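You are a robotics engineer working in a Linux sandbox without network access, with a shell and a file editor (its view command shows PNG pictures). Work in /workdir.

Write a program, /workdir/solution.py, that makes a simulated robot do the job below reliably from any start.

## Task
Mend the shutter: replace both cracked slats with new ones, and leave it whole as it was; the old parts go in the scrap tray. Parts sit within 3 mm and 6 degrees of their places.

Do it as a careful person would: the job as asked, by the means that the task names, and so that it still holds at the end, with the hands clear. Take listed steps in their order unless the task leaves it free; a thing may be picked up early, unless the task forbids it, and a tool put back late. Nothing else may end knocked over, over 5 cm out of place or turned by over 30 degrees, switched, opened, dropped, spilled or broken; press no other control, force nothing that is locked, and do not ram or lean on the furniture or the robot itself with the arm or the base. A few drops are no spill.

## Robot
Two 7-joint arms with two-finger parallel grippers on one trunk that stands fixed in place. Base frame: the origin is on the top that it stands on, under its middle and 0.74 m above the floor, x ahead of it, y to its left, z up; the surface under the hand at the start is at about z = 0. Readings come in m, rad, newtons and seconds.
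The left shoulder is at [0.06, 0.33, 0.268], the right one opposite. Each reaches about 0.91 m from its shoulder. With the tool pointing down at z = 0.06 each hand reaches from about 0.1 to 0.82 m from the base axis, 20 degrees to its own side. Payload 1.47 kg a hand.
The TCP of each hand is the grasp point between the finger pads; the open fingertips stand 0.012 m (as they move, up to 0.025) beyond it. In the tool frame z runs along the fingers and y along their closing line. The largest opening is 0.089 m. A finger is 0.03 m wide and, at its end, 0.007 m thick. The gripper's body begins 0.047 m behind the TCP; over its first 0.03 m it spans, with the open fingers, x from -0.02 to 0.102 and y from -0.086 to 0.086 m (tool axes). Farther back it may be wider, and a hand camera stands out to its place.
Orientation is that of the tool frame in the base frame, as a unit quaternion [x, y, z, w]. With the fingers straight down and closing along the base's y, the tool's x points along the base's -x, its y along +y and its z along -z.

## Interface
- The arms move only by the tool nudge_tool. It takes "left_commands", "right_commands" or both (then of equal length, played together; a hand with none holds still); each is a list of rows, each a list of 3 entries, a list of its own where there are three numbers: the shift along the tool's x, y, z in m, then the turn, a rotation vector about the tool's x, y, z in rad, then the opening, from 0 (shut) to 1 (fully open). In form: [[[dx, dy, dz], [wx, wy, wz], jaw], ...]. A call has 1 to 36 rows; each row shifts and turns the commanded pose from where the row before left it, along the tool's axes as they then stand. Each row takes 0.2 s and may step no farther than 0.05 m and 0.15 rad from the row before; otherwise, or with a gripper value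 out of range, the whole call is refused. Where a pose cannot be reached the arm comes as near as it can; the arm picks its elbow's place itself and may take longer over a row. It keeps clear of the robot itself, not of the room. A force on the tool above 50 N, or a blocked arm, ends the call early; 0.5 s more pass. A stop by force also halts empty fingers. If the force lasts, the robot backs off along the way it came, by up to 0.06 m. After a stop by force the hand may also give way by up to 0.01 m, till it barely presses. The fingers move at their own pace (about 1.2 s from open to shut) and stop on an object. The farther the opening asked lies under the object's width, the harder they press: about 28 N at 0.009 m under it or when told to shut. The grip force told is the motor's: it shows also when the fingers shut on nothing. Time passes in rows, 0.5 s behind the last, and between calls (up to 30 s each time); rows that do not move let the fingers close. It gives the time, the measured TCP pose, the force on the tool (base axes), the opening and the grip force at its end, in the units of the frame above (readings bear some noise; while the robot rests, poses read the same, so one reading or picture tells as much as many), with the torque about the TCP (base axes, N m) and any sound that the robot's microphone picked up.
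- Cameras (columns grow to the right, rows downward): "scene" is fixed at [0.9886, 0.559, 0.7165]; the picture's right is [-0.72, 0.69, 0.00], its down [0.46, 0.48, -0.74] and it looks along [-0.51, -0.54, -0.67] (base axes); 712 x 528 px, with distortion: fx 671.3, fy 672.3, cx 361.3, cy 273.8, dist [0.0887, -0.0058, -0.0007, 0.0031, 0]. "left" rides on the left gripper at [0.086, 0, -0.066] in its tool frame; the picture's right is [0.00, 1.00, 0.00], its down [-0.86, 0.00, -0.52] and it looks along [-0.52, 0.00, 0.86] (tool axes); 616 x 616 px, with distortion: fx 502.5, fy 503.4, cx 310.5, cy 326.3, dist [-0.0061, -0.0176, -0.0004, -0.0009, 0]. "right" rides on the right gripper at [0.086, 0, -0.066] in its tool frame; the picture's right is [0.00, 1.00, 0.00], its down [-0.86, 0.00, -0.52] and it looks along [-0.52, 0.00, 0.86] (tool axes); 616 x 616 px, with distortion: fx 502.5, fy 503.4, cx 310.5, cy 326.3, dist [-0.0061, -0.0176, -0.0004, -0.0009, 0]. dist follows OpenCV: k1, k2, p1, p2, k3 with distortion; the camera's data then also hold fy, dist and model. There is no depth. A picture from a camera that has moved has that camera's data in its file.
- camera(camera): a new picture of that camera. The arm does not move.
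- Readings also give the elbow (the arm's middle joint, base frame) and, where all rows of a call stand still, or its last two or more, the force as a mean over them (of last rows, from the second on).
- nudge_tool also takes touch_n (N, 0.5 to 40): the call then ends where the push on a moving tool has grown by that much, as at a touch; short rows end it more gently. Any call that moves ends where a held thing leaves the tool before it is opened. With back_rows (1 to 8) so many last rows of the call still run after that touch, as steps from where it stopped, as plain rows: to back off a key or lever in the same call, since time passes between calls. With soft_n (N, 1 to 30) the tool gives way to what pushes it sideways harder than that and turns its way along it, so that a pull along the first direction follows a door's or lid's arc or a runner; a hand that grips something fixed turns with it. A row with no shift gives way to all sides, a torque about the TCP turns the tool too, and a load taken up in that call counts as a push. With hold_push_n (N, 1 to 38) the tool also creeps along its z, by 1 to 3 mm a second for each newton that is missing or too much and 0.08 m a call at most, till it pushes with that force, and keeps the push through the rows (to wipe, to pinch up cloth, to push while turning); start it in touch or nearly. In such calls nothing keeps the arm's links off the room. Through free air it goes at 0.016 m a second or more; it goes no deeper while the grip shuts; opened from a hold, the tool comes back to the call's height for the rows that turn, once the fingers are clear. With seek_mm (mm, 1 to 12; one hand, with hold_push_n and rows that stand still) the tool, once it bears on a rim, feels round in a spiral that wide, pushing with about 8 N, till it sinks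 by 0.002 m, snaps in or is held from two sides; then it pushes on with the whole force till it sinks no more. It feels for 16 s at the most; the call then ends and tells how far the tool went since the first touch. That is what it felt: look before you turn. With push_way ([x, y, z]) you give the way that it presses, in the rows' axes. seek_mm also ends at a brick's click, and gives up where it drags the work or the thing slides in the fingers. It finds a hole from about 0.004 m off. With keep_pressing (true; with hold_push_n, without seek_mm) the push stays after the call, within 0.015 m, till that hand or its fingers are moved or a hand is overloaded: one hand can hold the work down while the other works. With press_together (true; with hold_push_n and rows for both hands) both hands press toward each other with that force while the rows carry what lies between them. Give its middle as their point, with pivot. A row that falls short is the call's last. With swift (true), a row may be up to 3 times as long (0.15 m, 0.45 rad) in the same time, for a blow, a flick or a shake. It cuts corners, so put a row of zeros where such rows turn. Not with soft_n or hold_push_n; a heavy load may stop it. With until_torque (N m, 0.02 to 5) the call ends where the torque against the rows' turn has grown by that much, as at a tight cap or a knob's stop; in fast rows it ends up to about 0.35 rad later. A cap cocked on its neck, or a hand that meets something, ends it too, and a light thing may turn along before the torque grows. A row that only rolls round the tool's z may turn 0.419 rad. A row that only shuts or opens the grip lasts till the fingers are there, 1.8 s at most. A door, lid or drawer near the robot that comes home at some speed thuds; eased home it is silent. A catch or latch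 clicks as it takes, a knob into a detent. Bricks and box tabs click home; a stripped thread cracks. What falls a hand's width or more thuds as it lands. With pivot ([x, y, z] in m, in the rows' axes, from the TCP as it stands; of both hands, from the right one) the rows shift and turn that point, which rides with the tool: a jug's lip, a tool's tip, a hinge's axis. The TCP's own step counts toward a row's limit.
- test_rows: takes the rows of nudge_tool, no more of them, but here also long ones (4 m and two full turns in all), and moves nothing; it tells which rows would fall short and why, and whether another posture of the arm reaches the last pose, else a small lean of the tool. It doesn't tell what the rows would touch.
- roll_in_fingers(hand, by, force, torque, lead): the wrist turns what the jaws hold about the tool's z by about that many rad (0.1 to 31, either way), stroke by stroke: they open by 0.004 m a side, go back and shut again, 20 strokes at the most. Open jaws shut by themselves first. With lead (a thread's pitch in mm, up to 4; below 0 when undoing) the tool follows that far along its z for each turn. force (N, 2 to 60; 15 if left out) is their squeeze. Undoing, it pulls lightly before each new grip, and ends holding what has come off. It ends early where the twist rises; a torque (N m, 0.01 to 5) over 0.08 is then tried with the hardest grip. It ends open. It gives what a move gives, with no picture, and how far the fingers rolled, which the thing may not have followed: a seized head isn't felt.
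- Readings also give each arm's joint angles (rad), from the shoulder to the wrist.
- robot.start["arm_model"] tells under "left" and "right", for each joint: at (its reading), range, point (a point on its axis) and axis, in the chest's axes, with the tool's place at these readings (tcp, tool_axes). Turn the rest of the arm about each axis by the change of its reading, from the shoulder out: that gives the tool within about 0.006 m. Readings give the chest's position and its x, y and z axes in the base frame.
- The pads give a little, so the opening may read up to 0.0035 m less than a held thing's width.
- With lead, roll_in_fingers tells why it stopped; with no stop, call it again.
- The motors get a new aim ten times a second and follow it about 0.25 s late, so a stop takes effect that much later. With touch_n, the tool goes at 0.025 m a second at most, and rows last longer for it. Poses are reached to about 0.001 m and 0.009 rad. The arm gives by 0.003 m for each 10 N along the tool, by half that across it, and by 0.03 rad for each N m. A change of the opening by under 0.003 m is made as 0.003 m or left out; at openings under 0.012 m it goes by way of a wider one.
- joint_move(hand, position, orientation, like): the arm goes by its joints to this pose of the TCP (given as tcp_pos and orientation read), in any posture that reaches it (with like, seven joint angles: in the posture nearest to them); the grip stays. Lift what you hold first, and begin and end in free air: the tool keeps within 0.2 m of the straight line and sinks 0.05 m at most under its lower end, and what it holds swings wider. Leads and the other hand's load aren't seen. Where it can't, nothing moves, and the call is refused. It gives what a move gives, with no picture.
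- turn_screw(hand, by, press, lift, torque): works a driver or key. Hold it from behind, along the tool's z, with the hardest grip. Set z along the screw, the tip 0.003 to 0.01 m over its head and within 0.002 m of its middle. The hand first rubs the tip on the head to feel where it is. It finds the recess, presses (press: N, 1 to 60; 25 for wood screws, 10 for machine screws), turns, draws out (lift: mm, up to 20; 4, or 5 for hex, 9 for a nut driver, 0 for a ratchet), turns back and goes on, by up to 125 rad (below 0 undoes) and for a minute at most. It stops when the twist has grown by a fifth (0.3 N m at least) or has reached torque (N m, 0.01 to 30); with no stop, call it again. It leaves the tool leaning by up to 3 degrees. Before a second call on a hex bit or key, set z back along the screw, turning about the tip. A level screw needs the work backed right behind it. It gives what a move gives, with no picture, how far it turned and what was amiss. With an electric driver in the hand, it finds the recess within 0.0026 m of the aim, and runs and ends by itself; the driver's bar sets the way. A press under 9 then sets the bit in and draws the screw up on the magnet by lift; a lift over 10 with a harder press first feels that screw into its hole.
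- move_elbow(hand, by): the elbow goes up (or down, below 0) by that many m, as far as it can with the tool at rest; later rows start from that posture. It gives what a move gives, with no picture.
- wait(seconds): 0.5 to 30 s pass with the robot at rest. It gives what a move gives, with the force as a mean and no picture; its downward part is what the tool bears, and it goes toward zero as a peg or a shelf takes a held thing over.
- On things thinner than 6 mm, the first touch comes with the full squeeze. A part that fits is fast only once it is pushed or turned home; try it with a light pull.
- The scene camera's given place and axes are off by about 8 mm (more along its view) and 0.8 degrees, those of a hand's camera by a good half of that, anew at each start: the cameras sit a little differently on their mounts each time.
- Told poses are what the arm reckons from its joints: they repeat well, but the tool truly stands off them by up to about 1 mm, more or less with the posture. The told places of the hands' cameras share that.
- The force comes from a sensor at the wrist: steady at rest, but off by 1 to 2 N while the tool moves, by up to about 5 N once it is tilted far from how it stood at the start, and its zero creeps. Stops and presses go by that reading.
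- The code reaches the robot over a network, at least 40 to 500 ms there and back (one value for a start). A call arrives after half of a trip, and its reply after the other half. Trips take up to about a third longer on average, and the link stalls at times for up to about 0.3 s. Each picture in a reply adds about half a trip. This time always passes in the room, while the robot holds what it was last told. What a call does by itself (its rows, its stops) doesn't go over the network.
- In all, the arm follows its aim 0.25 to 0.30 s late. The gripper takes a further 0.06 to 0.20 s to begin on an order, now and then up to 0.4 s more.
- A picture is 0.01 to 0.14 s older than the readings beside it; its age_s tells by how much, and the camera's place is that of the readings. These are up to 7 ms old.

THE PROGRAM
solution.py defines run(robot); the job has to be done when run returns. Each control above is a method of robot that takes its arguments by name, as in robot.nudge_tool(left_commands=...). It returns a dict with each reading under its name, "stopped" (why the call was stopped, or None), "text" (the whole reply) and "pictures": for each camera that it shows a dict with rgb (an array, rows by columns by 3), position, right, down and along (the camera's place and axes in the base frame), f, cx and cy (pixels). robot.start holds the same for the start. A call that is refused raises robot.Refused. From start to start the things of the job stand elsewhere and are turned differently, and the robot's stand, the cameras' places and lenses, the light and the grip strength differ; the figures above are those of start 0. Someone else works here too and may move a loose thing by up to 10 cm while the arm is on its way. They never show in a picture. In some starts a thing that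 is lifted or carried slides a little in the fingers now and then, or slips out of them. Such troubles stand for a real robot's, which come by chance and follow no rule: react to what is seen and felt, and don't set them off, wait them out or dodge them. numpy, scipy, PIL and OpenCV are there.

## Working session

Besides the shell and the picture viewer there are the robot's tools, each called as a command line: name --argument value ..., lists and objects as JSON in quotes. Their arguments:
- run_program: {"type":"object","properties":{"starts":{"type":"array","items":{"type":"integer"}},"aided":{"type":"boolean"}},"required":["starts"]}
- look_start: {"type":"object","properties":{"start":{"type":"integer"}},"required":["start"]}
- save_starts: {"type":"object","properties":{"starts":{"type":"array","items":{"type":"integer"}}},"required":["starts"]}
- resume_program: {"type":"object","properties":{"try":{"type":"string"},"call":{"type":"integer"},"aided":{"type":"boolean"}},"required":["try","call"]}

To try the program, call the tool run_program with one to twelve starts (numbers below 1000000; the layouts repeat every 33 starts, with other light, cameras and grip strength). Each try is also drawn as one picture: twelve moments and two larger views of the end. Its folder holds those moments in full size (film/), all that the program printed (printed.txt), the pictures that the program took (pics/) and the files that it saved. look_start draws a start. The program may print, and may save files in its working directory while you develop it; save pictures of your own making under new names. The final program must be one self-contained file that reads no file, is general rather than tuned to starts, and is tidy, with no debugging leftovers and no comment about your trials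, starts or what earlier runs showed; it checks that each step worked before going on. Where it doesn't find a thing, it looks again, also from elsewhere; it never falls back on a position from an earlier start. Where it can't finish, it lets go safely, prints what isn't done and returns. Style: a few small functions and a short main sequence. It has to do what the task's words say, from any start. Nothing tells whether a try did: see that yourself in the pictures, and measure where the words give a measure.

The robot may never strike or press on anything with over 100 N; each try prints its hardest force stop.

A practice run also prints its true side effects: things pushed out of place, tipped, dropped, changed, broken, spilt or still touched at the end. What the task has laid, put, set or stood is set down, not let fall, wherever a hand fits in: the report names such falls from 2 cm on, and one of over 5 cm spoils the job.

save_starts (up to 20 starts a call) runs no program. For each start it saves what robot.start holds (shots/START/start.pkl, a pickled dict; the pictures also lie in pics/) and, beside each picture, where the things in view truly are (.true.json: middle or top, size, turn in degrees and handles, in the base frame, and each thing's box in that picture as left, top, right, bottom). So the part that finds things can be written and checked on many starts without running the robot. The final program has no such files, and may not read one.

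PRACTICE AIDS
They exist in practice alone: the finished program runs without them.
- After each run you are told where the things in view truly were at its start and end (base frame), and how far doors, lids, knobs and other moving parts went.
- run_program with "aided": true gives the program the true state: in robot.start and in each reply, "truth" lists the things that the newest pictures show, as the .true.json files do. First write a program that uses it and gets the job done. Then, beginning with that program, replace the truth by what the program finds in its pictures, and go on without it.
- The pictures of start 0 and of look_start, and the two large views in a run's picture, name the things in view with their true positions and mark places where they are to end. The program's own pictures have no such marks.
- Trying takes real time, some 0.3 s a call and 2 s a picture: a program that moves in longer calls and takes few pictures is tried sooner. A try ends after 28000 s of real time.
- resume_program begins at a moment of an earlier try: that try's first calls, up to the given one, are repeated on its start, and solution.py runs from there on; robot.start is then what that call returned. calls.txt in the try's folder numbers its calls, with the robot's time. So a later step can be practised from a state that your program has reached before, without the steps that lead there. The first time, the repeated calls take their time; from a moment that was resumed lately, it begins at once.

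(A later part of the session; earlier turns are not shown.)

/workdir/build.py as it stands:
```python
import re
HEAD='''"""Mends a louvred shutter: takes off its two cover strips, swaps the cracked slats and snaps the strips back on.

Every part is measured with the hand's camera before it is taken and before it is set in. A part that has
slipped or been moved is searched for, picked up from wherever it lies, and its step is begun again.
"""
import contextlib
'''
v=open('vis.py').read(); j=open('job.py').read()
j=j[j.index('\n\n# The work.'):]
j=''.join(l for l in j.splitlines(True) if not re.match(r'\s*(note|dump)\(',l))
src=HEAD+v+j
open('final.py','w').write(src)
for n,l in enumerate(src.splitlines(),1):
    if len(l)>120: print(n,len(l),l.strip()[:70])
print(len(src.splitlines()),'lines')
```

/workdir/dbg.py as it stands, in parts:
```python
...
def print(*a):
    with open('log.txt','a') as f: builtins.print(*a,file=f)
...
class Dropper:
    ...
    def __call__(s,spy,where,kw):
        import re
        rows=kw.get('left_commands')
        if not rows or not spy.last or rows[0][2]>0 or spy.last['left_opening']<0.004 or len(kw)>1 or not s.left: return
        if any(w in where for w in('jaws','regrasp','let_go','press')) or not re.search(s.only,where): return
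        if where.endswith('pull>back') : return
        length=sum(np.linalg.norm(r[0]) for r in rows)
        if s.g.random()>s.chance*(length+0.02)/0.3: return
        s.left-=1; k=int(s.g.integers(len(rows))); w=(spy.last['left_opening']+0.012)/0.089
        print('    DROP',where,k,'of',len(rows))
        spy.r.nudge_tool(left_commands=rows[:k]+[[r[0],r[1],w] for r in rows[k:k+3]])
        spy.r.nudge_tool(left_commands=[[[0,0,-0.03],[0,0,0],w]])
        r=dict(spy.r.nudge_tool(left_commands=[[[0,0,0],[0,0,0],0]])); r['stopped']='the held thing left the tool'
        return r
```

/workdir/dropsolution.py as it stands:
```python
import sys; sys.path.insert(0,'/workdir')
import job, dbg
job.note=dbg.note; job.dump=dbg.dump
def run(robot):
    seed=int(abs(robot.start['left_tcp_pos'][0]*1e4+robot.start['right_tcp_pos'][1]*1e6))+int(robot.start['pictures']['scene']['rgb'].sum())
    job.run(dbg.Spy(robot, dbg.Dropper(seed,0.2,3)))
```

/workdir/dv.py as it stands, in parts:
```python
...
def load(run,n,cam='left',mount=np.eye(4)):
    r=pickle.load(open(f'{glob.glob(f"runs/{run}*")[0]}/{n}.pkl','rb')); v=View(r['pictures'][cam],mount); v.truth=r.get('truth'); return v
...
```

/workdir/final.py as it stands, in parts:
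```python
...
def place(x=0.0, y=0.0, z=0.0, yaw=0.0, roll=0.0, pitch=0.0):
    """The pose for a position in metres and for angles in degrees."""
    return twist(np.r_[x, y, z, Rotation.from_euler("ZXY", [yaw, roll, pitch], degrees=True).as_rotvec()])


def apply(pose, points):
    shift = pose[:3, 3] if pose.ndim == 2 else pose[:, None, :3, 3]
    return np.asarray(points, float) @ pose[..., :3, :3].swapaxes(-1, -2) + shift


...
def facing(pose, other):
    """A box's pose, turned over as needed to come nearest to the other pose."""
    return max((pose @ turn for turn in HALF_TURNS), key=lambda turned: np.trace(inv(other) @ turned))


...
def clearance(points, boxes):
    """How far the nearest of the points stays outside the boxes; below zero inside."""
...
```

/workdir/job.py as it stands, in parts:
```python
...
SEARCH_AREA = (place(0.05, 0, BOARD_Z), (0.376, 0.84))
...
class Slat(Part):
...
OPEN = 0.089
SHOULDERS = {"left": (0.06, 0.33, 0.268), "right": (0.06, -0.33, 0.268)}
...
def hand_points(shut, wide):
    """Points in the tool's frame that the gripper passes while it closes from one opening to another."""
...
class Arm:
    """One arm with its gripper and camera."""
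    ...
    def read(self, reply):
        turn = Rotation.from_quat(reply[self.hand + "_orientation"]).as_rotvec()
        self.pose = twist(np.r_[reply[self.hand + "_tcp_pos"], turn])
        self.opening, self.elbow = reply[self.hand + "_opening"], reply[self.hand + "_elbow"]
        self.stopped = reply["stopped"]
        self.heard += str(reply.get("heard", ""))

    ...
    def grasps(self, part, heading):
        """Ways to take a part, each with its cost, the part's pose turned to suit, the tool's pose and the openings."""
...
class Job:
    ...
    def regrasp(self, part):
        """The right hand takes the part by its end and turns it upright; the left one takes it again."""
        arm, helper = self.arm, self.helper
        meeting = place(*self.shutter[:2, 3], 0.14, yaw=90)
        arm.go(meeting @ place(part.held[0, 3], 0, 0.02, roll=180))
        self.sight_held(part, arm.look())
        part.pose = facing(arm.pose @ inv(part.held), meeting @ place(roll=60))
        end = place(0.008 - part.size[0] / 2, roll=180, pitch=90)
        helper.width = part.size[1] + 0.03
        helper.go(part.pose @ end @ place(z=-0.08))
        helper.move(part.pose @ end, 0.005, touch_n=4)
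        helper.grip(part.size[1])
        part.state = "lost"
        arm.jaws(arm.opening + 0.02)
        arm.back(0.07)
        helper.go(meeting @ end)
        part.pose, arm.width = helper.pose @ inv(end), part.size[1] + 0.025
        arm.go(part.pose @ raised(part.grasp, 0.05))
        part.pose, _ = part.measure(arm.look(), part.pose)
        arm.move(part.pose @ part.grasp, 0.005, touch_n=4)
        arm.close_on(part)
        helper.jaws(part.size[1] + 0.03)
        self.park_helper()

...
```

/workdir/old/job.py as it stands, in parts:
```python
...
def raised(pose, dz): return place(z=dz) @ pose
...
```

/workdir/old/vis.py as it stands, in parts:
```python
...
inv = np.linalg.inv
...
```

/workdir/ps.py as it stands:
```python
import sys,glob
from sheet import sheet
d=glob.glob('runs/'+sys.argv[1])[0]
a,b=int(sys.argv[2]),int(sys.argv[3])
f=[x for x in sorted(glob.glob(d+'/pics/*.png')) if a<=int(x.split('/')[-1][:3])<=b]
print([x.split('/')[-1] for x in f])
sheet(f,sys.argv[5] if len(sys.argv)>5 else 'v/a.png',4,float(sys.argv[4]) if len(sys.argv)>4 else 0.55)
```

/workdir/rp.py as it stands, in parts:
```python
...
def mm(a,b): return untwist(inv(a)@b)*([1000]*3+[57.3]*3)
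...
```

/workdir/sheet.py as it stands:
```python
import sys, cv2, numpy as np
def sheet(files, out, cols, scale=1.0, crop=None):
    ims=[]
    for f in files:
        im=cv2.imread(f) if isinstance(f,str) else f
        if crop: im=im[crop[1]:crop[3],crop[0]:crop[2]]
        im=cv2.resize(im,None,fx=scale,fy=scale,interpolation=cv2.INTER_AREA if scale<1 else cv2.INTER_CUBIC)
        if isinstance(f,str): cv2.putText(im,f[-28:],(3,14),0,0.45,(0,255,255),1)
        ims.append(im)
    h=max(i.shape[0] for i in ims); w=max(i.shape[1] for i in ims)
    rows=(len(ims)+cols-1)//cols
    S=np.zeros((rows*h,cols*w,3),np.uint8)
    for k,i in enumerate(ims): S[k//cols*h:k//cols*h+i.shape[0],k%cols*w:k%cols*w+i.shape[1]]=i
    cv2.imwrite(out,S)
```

```bash
cd /workdir && grep -n -A32 "plan left 5.120" runs/027_start130/log.txt | cut -c1-200; python ps.py 027_start130 205 235
```

```text
298:    # plan left 5.120 [30.  17.3 19.6 82.  -0.   0. ] 0.053
299-214 l t=491 scrap_slat>fetch_upright>fetch>pick>go p=[0.4888, 0.1244, 0.1185] f=[0.7, -0.9, -0.1] o=0.0528  
300-215 l t=493 scrap_slat>fetch_upright>fetch>pick>go p=[0.4898, 0.092, 0.0733] f=[0.7, -1.2, 0.4] o=0.0528  
301-216 l t=495 scrap_slat>fetch_upright>fetch>pick p=[0.4903, 0.0771, 0.0525] f=[0.5, -1.1, 0.1] o=0.0531  STOP TOUCH
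302-217 l t=496 scrap_slat>fetch_upright>fetch>pick>back p=[0.4903, 0.0779, 0.0526] f=[0.7, -2.6, 0.5] o=0.0525  
303-218 l t=498 scrap_slat>fetch_upright>fetch>pick>close_on>grip>jaws p=[0.4909, 0.0782, 0.056] f=[-1.3, 0.4, 6.2] o=0.0358  
304-219 l t=502 scrap_slat>fetch_upright>fetch>lift>back p=[0.4888, 0.1179, 0.1106] f=[0.8, -3.1, 0.8] o=0.0358  
305-      TRUE shutter slat [0.485, 0.127, 0.038] yaw 78.0 tilt 55 [0.013, 0.063]
306-      TRUE cracked slat [0.49, 0.106, 0.093] yaw -120.0 tilt 130 [0.039, 0.148]
307-220 l t=506 scrap_slat>fetch_upright>regrasp>go p=[0.4861, 0.0574, 0.1597] f=[0.1, -0.6, -0.3] o=0.0358  
308-      TRUE cracked slat [0.486, 0.059, 0.138] yaw -1.0 tilt 159 [0.104, 0.172]
309-221 PIC left scrap_slat>fetch_upright>regrasp>look
310-    # held [-2.58 -6.43  0.12  0.91  3.73 -3.59] 0.347
311-    # droop 0.029
312-222 r t=508 scrap_slat>fetch_upright>regrasp>go>raise_elbow p=[0.3805, -0.4998, 0.3291] f=[0.2, 0.3, 0.1] o=0.0368  
313-223 r t=513 scrap_slat>fetch_upright>regrasp>go p=[0.4857, -0.0959, 0.1382] f=[0.4, -0.3, 1.0] o=0.0368  
314-224 r t=517 scrap_slat>fetch_upright>regrasp p=[0.4858, -0.0347, 0.1388] f=[0.7, -0.5, 1.8] o=0.0368  STOP TOUCH
315-      TRUE cracked slat [0.486, 0.062, 0.137] yaw -1.0 tilt 158 [0.102, 0.172]
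316-225 r t=519 scrap_slat>fetch_upright>regrasp>grip>jaws p=[0.4858, -0.0346, 0.1388] f=[0.6, -0.2, 1.8] o=0.0  
317-    # TROUBLE the fingers missed the part
318-226 r t=521 recover>park_helper>back p=[0.4849, -0.1152, 0.1385] f=[0.2, -0.1, 1.9] o=0.0  
319-227 r t=522 recover>park_helper>rise p=[0.4843, -0.1146, 0.2001] f=[0.3, -0.3, 1.5] o=0.0  
320-228 r t=526 recover>park_helper>unwind p=[0.3798, -0.5003, 0.3301] f=[0.1, 0.3, -0.1] o=0.0  
321-229 l t=527 scrap_slat>fetch_upright>fetch>lift>back p=[0.4864, 0.06, 0.1606] f=[-0.2, -0.5, -0.4] o=0.0358  
322-230 l t=528 scrap_slat>fetch_upright>regrasp>go p=[0.4863, 0.0568, 0.1604] f=[0.2, -0.8, -0.2] o=0.0358  
323-231 PIC left scrap_slat>fetch_upright>regrasp>look
324-    # held [ -7.46 -12.24  -0.01  -1.42   1.05  -5.18] 0.250
325-    # droop 0.028
326-232 r t=530 scrap_slat>fetch_upright>regrasp>go>raise_elbow p=[0.3798, -0.4998, 0.3296] f=[-0.1, -0.1, 0.3] o=0.0  
327-233 r t=535 scrap_slat>fetch_upright>regrasp>go p=[0.4861, -0.097, 0.1392] f=[0.1, -0.6, 1.4] o=0.0368  
328-234 r t=539 scrap_slat>fetch_upright>regrasp p=[0.4872, -0.0345, 0.1395] f=[0.8, -0.9, 1.8] o=0.0368  STOP TOUCH
329-235 r t=541 scrap_slat>fetch_upright>regrasp>grip>jaws p=[0.4864, -0.035, 0.1408] f=[0.4, -0.1, 1.4] o=0.0  
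330-    # TROUBLE the fingers missed the part
['215_left.png', '230_left.png', '233_left.png', '235_left.png']
```

```bash
cd /workdir && for d in runs/*; do if [ -f $d/printed.txt ] && ! grep -q DROP $d/log.txt 2>/dev/null; then n=$(cat $d/printed.txt $d/log.txt 2>/dev/null | grep -c "slipped"); [ $n -gt 0 ] && echo $d $n $(grep -h slipped $d/printed.txt | head -3); fi; done; ls runs | cut -c1-3 | uniq -c | tr '\n' ' '
```

```text
runs/016_start15 1
runs/017_start27 1
runs/024_start105 1 Trouble in fit_strip: the part slipped out of the fingers.
      1 003       1 004       1 005       1 006       2 007       1 008       3 009       1 010      10 011       3 012       3 013       4 014       1 015       6 016       3 017       2 018       1 019       4 020       6 021       5 022       2 023      12 024       4 025      12 026      12 027 
```

View /workdir/v/a.png

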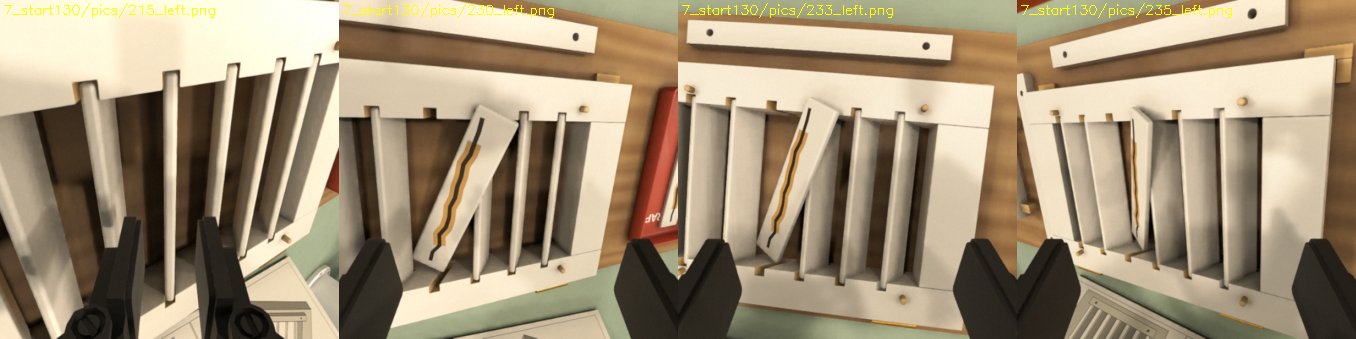

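View /workdir/runs/027_start129/film.png

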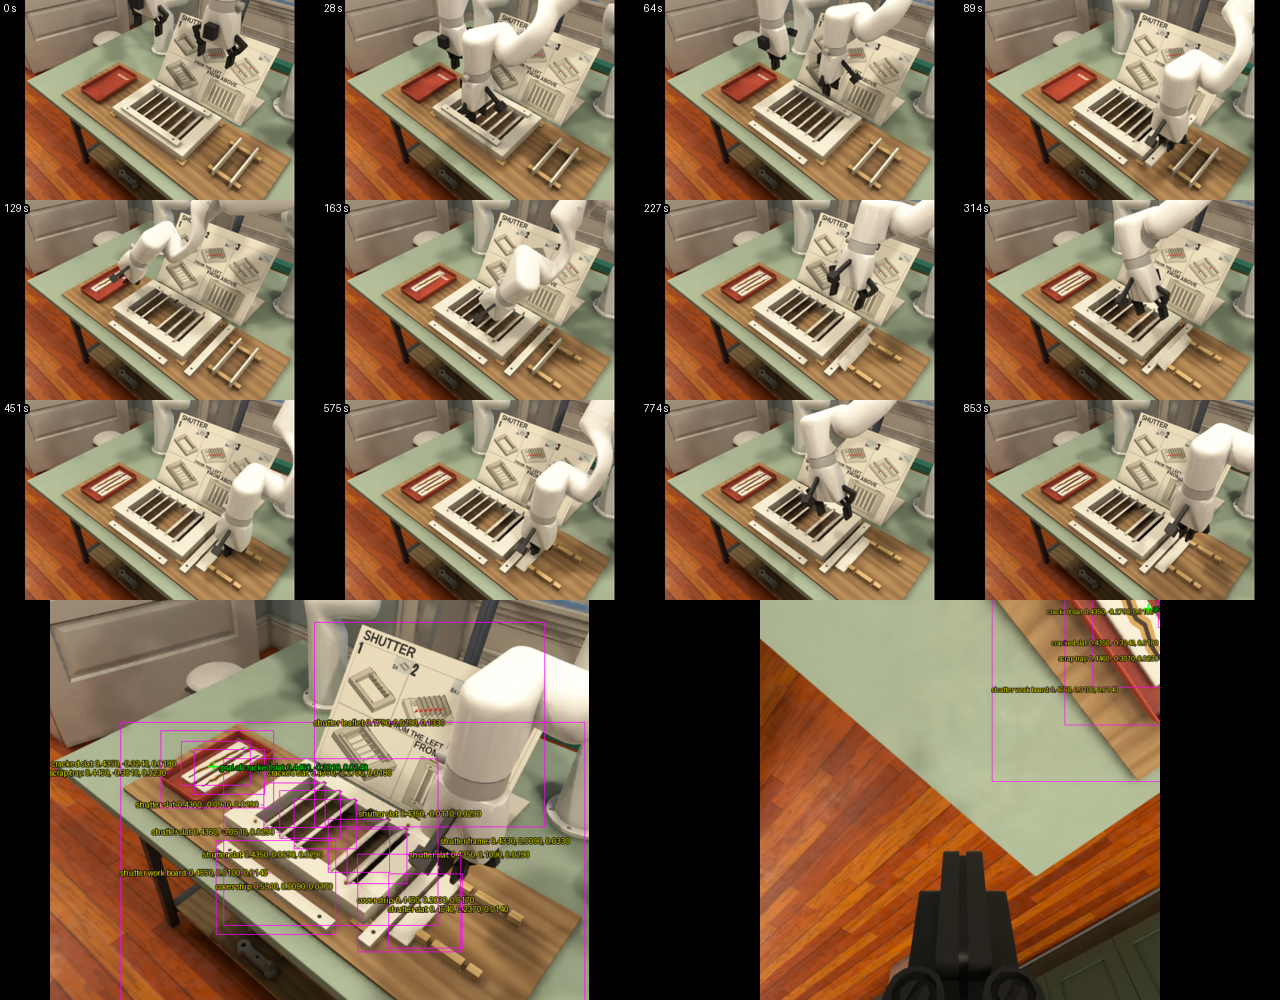

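```bash
cd /workdir && cat rp.py; ls runs/027_start129/h*.pkl runs/027_start131/h*.pkl | head -40; grep -n "TRUE shutter slat \[0.44" runs/027_start129/log.txt runs/027_start131/log.txt | head; grep -n -B2 -A8 "plan left 2.640" runs/027_start131/log.txt | cut -c1-180
```

```text
"""Offline replay helpers: views and tool poses from the pictures of a run."""
import sys,glob,json,cv2,numpy as np
sys.path.insert(0,'/workdir')
from job import *
np.set_printoptions(precision=2,suppress=True,linewidth=200)
def pic(d,n,cam='left'):
    p=json.load(open(f'{d}/pics/{n:03d}_{cam}.json')); p['rgb']=cv2.imread(f'{d}/pics/{n:03d}_{cam}.png')[...,::-1].copy(); return p
def numbers(d): return sorted(int(f.split('/')[-1][:3]) for f in glob.glob(d+'/pics/*_left.png'))
def cam_in_tool(d):
    v=View(pic(d,0)); t=np.eye(4); t[:3,:3]=np.diag([-1,1,-1.])
    return v.told
def survey(d):
    views=[View(pic(d,0,c)) for c in('scene','left','right')]
    sh,_=match(views, BOARD_LOOK, place(0.45), 0.4, range(-180, 180, 3), 0.008)
    views=[View(pic(d,n)) for n in numbers(d)[1:5]]
    pose, _ = match(views, FRAME_LOOK, sh, 0.04, range(-4, 5), 0.002)
    pose, q = fit(views, shutter_outline((1, -1), ()), [pose], (0.01, 0.01, 0.001, 0.001, 0.001, 0.03), reaches=(20, 10, 5, 3, 3), mount_slack=(0.005,) * 3 + (0.01,) * 3)
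    return pose,views[0].mount
import pickle
_p=pickle.load(open(sorted(glob.glob('/workdir/runs/025_start107/p0*.pkl'))[0],'rb'))
_t=twist(np.r_[_p['last']['left_tcp_pos'],Rotation.from_quat(_p['last']['left_orientation']).as_rotvec()])
CAM=inv(_t)@View(_p['pictures']['left']).told
def tool(view): return view.told@inv(CAM)
def mm(a,b): return untwist(inv(a)@b)*([1000]*3+[57.3]*3)
def overlay(view,pose,outline,im=None):
    im=view.lens['rgb'][...,::-1].copy() if im is None else im
    seg=outline(view,pose); seen,sharp,n,f=view.edges(apply(pose,seg),3,'blue'); mid=view.project(apply(pose,seg.mean(1)))
    for m,s,k,nn,ff in zip(mid,seen,sharp,n,f):
        if s: cv2.circle(im,tuple(np.int32(m.round())),1,(0,255,0) if k and abs((ff-m)@nn)<1.5 else (0,0,255),-1)
    return im
runs/027_start129/h125.pkl
runs/027_start129/h132.pkl
runs/027_start129/h148.pkl
runs/027_start129/h155.pkl
runs/027_start129/h171.pkl
runs/027_start129/h178.pkl
runs/027_start129/h193.pkl
runs/027_start129/h209.pkl
runs/027_start129/h216.pkl
runs/027_start129/h232.pkl
runs/027_start129/h239.pkl
runs/027_start129/h255.pkl
runs/027_start129/h262.pkl
runs/027_start129/h277.pkl
runs/027_start129/h293.pkl
runs/027_start129/h300.pkl
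runs/027_start129/h312.pkl
runs/027_start129/h319.pkl
runs/027_start129/h335.pkl
runs/027_start131/h110.pkl
runs/027_start131/h117.pkl
runs/027_start131/h155.pkl
runs/027_start131/h162.pkl
runs/027_start131/h176.pkl
runs/027_start131/h183.pkl
runs/027_start131/h199.pkl
runs/027_start131/h206.pkl
runs/027_start131/h222.pkl
runs/027_start131/h229.pkl
runs/027_start131/h245.pkl
runs/027_start131/h252.pkl
runs/027_start131/h268.pkl
runs/027_start131/h275.pkl
runs/027_start131/h291.pkl
runs/027_start131/h298.pkl
runs/027_start131/h314.pkl
runs/027_start131/h321.pkl
runs/027_start131/h337.pkl
runs/027_start131/h344.pkl
runs/027_start131/h360.pkl
runs/027_start129/log.txt:116:      TRUE shutter slat [0.445, 0.339, 0.082] yaw -98.0 tilt 90 [0.064, 0.1]
runs/027_start129/log.txt:179:      TRUE shutter slat [0.445, 0.28, 0.081] yaw -30.0 tilt 90 [0.063, 0.099]
runs/027_start129/log.txt:182:      TRUE shutter slat [0.445, 0.239, 0.022] yaw -90.0 tilt 145 [0.009, 0.035]
runs/027_start129/log.txt:209:      TRUE shutter slat [0.444, 0.238, 0.019] yaw -90.0 tilt 159 [0.009, 0.029]
runs/027_start129/log.txt:211:      TRUE shutter slat [0.445, 0.238, 0.02] yaw -90.0 tilt 154 [0.009, 0.031]
runs/027_start129/log.txt:240:      TRUE shutter slat [0.446, 0.236, 0.013] yaw -90.0 tilt 180 [0.01, 0.017]
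runs/027_start129/log.txt:371:      TRUE shutter slat [0.449, 0.233, 0.013] yaw -90.0 tilt 180 [0.01, 0.017]
runs/027_start129/log.txt:374:      TRUE shutter slat [0.449, 0.236, 0.013] yaw -90.0 tilt 180 [0.01, 0.017]
runs/027_start131/log.txt:116:      TRUE shutter slat [0.445, 0.391, 0.083] yaw 138.0 tilt 90 [0.065, 0.101]
runs/027_start131/log.txt:215:      TRUE shutter slat [0.445, 0.331, 0.083] yaw 51.0 tilt 90 [0.065, 0.101]
238-    # scan [0.4439 0.2871 0.0212] ypr=[-0.15 71.83  0.06] 0.765
239-163 l t=316 recover>search>unwind p=[0.4651, 0.26, 0.2491] f=[-0.5, -0.3, -0.3] o=0.0883  
240:    # plan left 2.640 [ 0. 20. 22. 90. -0.  0.] 0.052
241-164 l t=317 fit_slat>fetch_upright>fetch>pick>go p=[0.4637, 0.3184, 0.1166] f=[-2.1, 0.6, -1.0] o=0.0516  
242-165 l t=319 fit_slat>fetch_upright>fetch>pick>go p=[0.4636, 0.3019, 0.0644] f=[-1.7, 0.2, -0.7] o=0.0516  
243-166 PIC left fit_slat>fetch_upright>fetch>pick>look
244-    # marks 5 16
245-    # TROUBLE the part is not where it was seen
246-167 l t=321 recover>free_hands>let_go>jaws p=[0.4635, 0.3017, 0.0644] f=[-1.6, 0.3, -0.6] o=0.0636  
247-168 l t=322 recover>free_hands>let_go>back p=[0.4642, 0.3104, 0.0927] f=[-1.4, 0.3, -0.8] o=0.0636  
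248-169 l t=324 recover>free_hands>let_go>rise p=[0.464, 0.3096, 0.1488] f=[-1.8, 0.6, -0.9] o=0.0636  
```

```bash
cd /workdir && cat > t17.py <<'E'
from rp import *
import job
job.note=lambda *a: print(*a)
h=pickle.load(open('runs/027_start129/h125.pkl','rb'))
class R: start=None
arm=Arm.__new__(Arm); arm.hand='left'; arm.shoulder=SHOULDERS['left']
s=Slat(); 
shutter=h['board'][0]@inv(SEARCH_AREA[0])
print(shutter[:3,3])
solid=h['solid']
for roll in (55,60,70):
    s.pose=shutter@place(0.01,0.229,0.022,roll=roll)
    s.pose=facing(h['pose'],s.pose) if roll==55 else s.pose
    print('roll',roll,mm(shutter,s.pose))
    head=shutter[:3,:2].sum(1)
    res=[]
    for cost,pose,tool,across,width in arm.grasps(s,head):
        pts=apply(raised(tool,0.002),hand_points(across,width))
        gaps=[clearance(pts,[b]) for b in solid]
        k=int(np.argmin(gaps))
        res.append((min(gaps),cost,k,mm(s.grasp,inv(pose)@tool).round(0),width,across))
    for ac in (0.007,0.036):
        for r in sorted([r for r in res if r[5]==ac],key=lambda r:-r[0])[:4]:
            print('  %.4f %.2f'%r[:2],mm(shutter,solid[r[2]][0])[:3],solid[r[2]][1],r[3],'%.3f'%r[4])
E
python t17.py
```

```text
[0.44 0.01 0.  ]
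roll 55 [  9.4  230.14  21.66  55.26   0.36  -0.13]
  -0.0024 4.50 [  7.1  210.5   15.74] [0.27 0.02 0.01] [-30. -13.  -8. -24.   0.   0.] 0.028
  -0.0025 3.70 [  7.1  210.5   15.74] [0.27 0.02 0.01] [-10. -13.  -8. -24.   0.   0.] 0.028
  -0.0026 3.30 [  7.1  210.5   15.74] [0.27 0.02 0.01] [  0. -13.  -8. -24.   0.   0.] 0.028
  -0.0027 3.90 [  7.1  210.5   15.74] [0.27 0.02 0.01] [ 15. -13.  -8. -24.   0.   0.] 0.028
  -0.0008 15.60 [ 20.  -0. -40.] (0.32, 0.84, 0.1) [-30.  16.  27. 106.   0.   0.] 0.044
  -0.0009 14.80 [ 20.  -0. -40.] (0.32, 0.84, 0.1) [-10.  16.  27. 106.   0.   0.] 0.044
  -0.0010 14.40 [ 20.  -0. -40.] (0.32, 0.84, 0.1) [  0.  16.  27. 106.   0.   0.] 0.044
  -0.0011 15.00 [ 20.  -0. -40.] (0.32, 0.84, 0.1) [ 15.  16.  27. 106.   0.   0.] 0.044
roll 60 [ 10. 229.  22.  60.  -0.  -0.]
  -0.0039 4.50 [  7.1  210.5   15.74] [0.27 0.02 0.01] [ 30. -13.  -8. -24.   0.  -0.] 0.028
  -0.0039 3.90 [  7.1  210.5   15.74] [0.27 0.02 0.01] [ 15. -13.  -8. -24.   0.  -0.] 0.028
  -0.0039 3.30 [  7.1  210.5   15.74] [0.27 0.02 0.01] [  0. -13.  -8. -24.   0.  -0.] 0.028
  -0.0039 3.70 [  7.1  210.5   15.74] [0.27 0.02 0.01] [-10. -13.  -8. -24.   0.  -0.] 0.028
  0.0016 15.00 [  7.1  210.5   15.74] [0.27 0.02 0.01] [ 15.  16.  27. 106.  -0.   0.] 0.044
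  0.0016 14.40 [  7.1  210.5   15.74] [0.27 0.02 0.01] [  0.  16.  27. 106.  -0.   0.] 0.044
  0.0016 14.80 [  7.1  210.5   15.74] [0.27 0.02 0.01] [-10.  16.  27. 106.  -0.   0.] 0.044
  0.0016 15.60 [  7.1  210.5   15.74] [0.27 0.02 0.01] [-30.  16.  27. 106.  -0.   0.] 0.044
roll 70 [ 10.   229.    22.    70.01  -0.    -0.  ]
  -0.0066 3.30 [ -0. 147.  28.] (0.154, 0.046, 0.036) [  0. -13.  -8. -24.  -0.   0.] 0.028
  -0.0066 3.70 [ -0. 147.  28.] (0.154, 0.046, 0.036) [-10. -13.  -8. -24.  -0.   0.] 0.028
  -0.0066 4.50 [ -0. 147.  28.] (0.154, 0.046, 0.036) [-30. -13.  -8. -24.  -0.   0.] 0.028
  -0.0066 3.90 [ -0. 147.  28.] (0.154, 0.046, 0.036) [ 15. -13.  -8. -24.  -0.   0.] 0.028
  0.0041 12.40 [ 20.  -0. -40.] (0.32, 0.84, 0.1) [-0. 22. 22. 90.  0.  0.] 0.042
  0.0041 12.80 [ 20.  -0. -40.] (0.32, 0.84, 0.1) [-10.  22.  22.  90.   0.   0.] 0.042
  0.0041 13.60 [ 20.  -0. -40.] (0.32, 0.84, 0.1) [-30.  22.  22.  90.   0.   0.] 0.042
  0.0041 13.00 [ 20.  -0. -40.] (0.32, 0.84, 0.1) [15. 22. 22. 90.  0.  0.] 0.042
```

```bash
cd /workdir && python - <<'E'
s=open('job.py').read()
def rep(a,b):
    global s
    assert s.count(a)==1,(a,s.count(a))
    s=s.replace(a,b)
rep("helper.width = part.size[1] + 0.03\n","helper.width = OPEN\n")
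rep("place(*self.shutter[:2, 3], 0.14, yaw=90)","place(*self.shutter[:2, 3], 0.155, yaw=90)")
open('job.py','w').write(s)
s=open('dbg.py').read()
rep("('jaws','regrasp','let_go','press')","('jaws','regrasp','let_go','press','drag')")
open('dbg.py','w').write(s)
E
python build.py && cp dropsolution.py solution.py; grep -h "regrasp>grip" runs/027*/log.txt | cut -c1-140 | grep -v "o=0.0 " ; grep -h -A3 "fit_strip>press p" runs/027*/log.txt | grep -E "snap" | cut -c1-140 | head -30
```

```text
1121 lines
101 r t=180 fit_slat>fetch_upright>regrasp>grip>jaws p=[0.485, -0.0649, 0.1445] f=[-1.1, 1.6, -0.3] o=0.0072  
185 r t=340 fit_slat>fetch_upright>regrasp>grip>jaws p=[0.4849, -0.06, 0.1443] f=[-1.3, 0.9, -0.3] o=0.0068  
123 r t=274 fit_slat>fetch_upright>regrasp>grip>jaws p=[0.4805, -0.0589, 0.1443] f=[-2.7, -1.3, -3.7] o=0.0071  
143 r t=324 fit_slat>fetch_upright>regrasp>grip>jaws p=[0.487, -0.0143, 0.1376] f=[0.3, -0.3, 1.4] o=0.0067  
168 r t=308 fit_slat>fetch_upright>regrasp>grip>jaws p=[0.4846, -0.0621, 0.1416] f=[-2.1, 1.0, 1.4] o=0.0071  
142 r t=257 scrap_slat>fetch_upright>regrasp>grip>jaws p=[0.4569, -0.0216, 0.1383] f=[0.3, 0.4, 0.2] o=0.0066  
150 r t=271 fit_slat>fetch_upright>regrasp>grip>jaws p=[0.4541, -0.0936, 0.1383] f=[-0.3, 0.7, 2.8] o=0.0072  
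150 r t=268 fit_slat>fetch_upright>regrasp>grip>jaws p=[0.387, -0.0298, 0.1396] f=[-2.5, -0.6, -1.7] o=0.007  
211 l t=364 fit_strip>press p=[0.3954, 0.1166, 0.0835] f=[-10.1, 7.9, 28.1] o=0.0 snap 
    # pressed 1.100 snap
237 l t=404 fit_strip>press p=[0.521, -0.0094, 0.0833] f=[-11.8, 9.4, 28.0] o=0.0 snap 
    # pressed 1.000 snap
240 l t=426 fit_strip>press p=[0.3973, 0.0094, 0.0834] f=[-10.0, 9.6, 28.0] o=0.0 snap 
    # pressed 1.300 snap
266 l t=464 fit_strip>press p=[0.5749, 0.0084, 0.0834] f=[-13.6, 7.5, 28.2] o=0.0 snap 
    # pressed 1.300 snap
244 l t=487 fit_strip>press p=[0.3973, 0.0089, 0.0831] f=[-7.5, 5.9, 22.1] o=0.0 snap 
    # pressed 0.700 snap
293 l t=578 fit_strip>press p=[0.5754, 0.0101, 0.0831] f=[-13.2, 6.5, 28.0] o=0.0 snap 
    # pressed 0.900 snap
192 l t=347 fit_strip>press p=[0.3972, 0.0588, 0.0834] f=[-10.4, 7.7, 28.6] o=0.0 snap 
    # pressed 1.100 snap
229 l t=404 fit_strip>press p=[0.5751, 0.0592, 0.0834] f=[-12.8, 6.6, 28.3] o=0.0 snap 
    # pressed 1.400 snap
191 l t=345 fit_strip>press p=[0.3965, 0.0081, 0.0831] f=[-10.2, 9.5, 27.6] o=0.0 snap 
    # pressed 1.100 snap
235 l t=427 fit_strip>press p=[0.5749, 0.0071, 0.0827] f=[-12.1, 6.3, 28.1] o=0.0 snap 
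    # pressed 0.600 snap
219 l t=391 fit_strip>press p=[0.3969, 0.0088, 0.0835] f=[-9.5, 8.4, 27.6] o=0.0 snap 
    # pressed 1.200 snap
255 l t=442 fit_strip>press p=[0.5746, 0.009, 0.0833] f=[-13.4, 8.2, 28.9] o=0.0 snap 
    # pressed 1.100 snap
210 l t=360 fit_strip>press p=[0.3941, 0.1144, 0.0832] f=[-11.2, 8.2, 27.9] o=0.0 snap 
    # pressed 1.100 snap
238 l t=400 fit_strip>press p=[0.5202, -0.0116, 0.0833] f=[-11.1, 8.8, 26.9] o=0.0 snap 
    # pressed 1.100 snap
263 l t=491 fit_strip>press p=[0.3938, 0.043, 0.0836] f=[-8.0, 5.9, 25.4] o=0.0 snap 
    # pressed 1.000 snap
```

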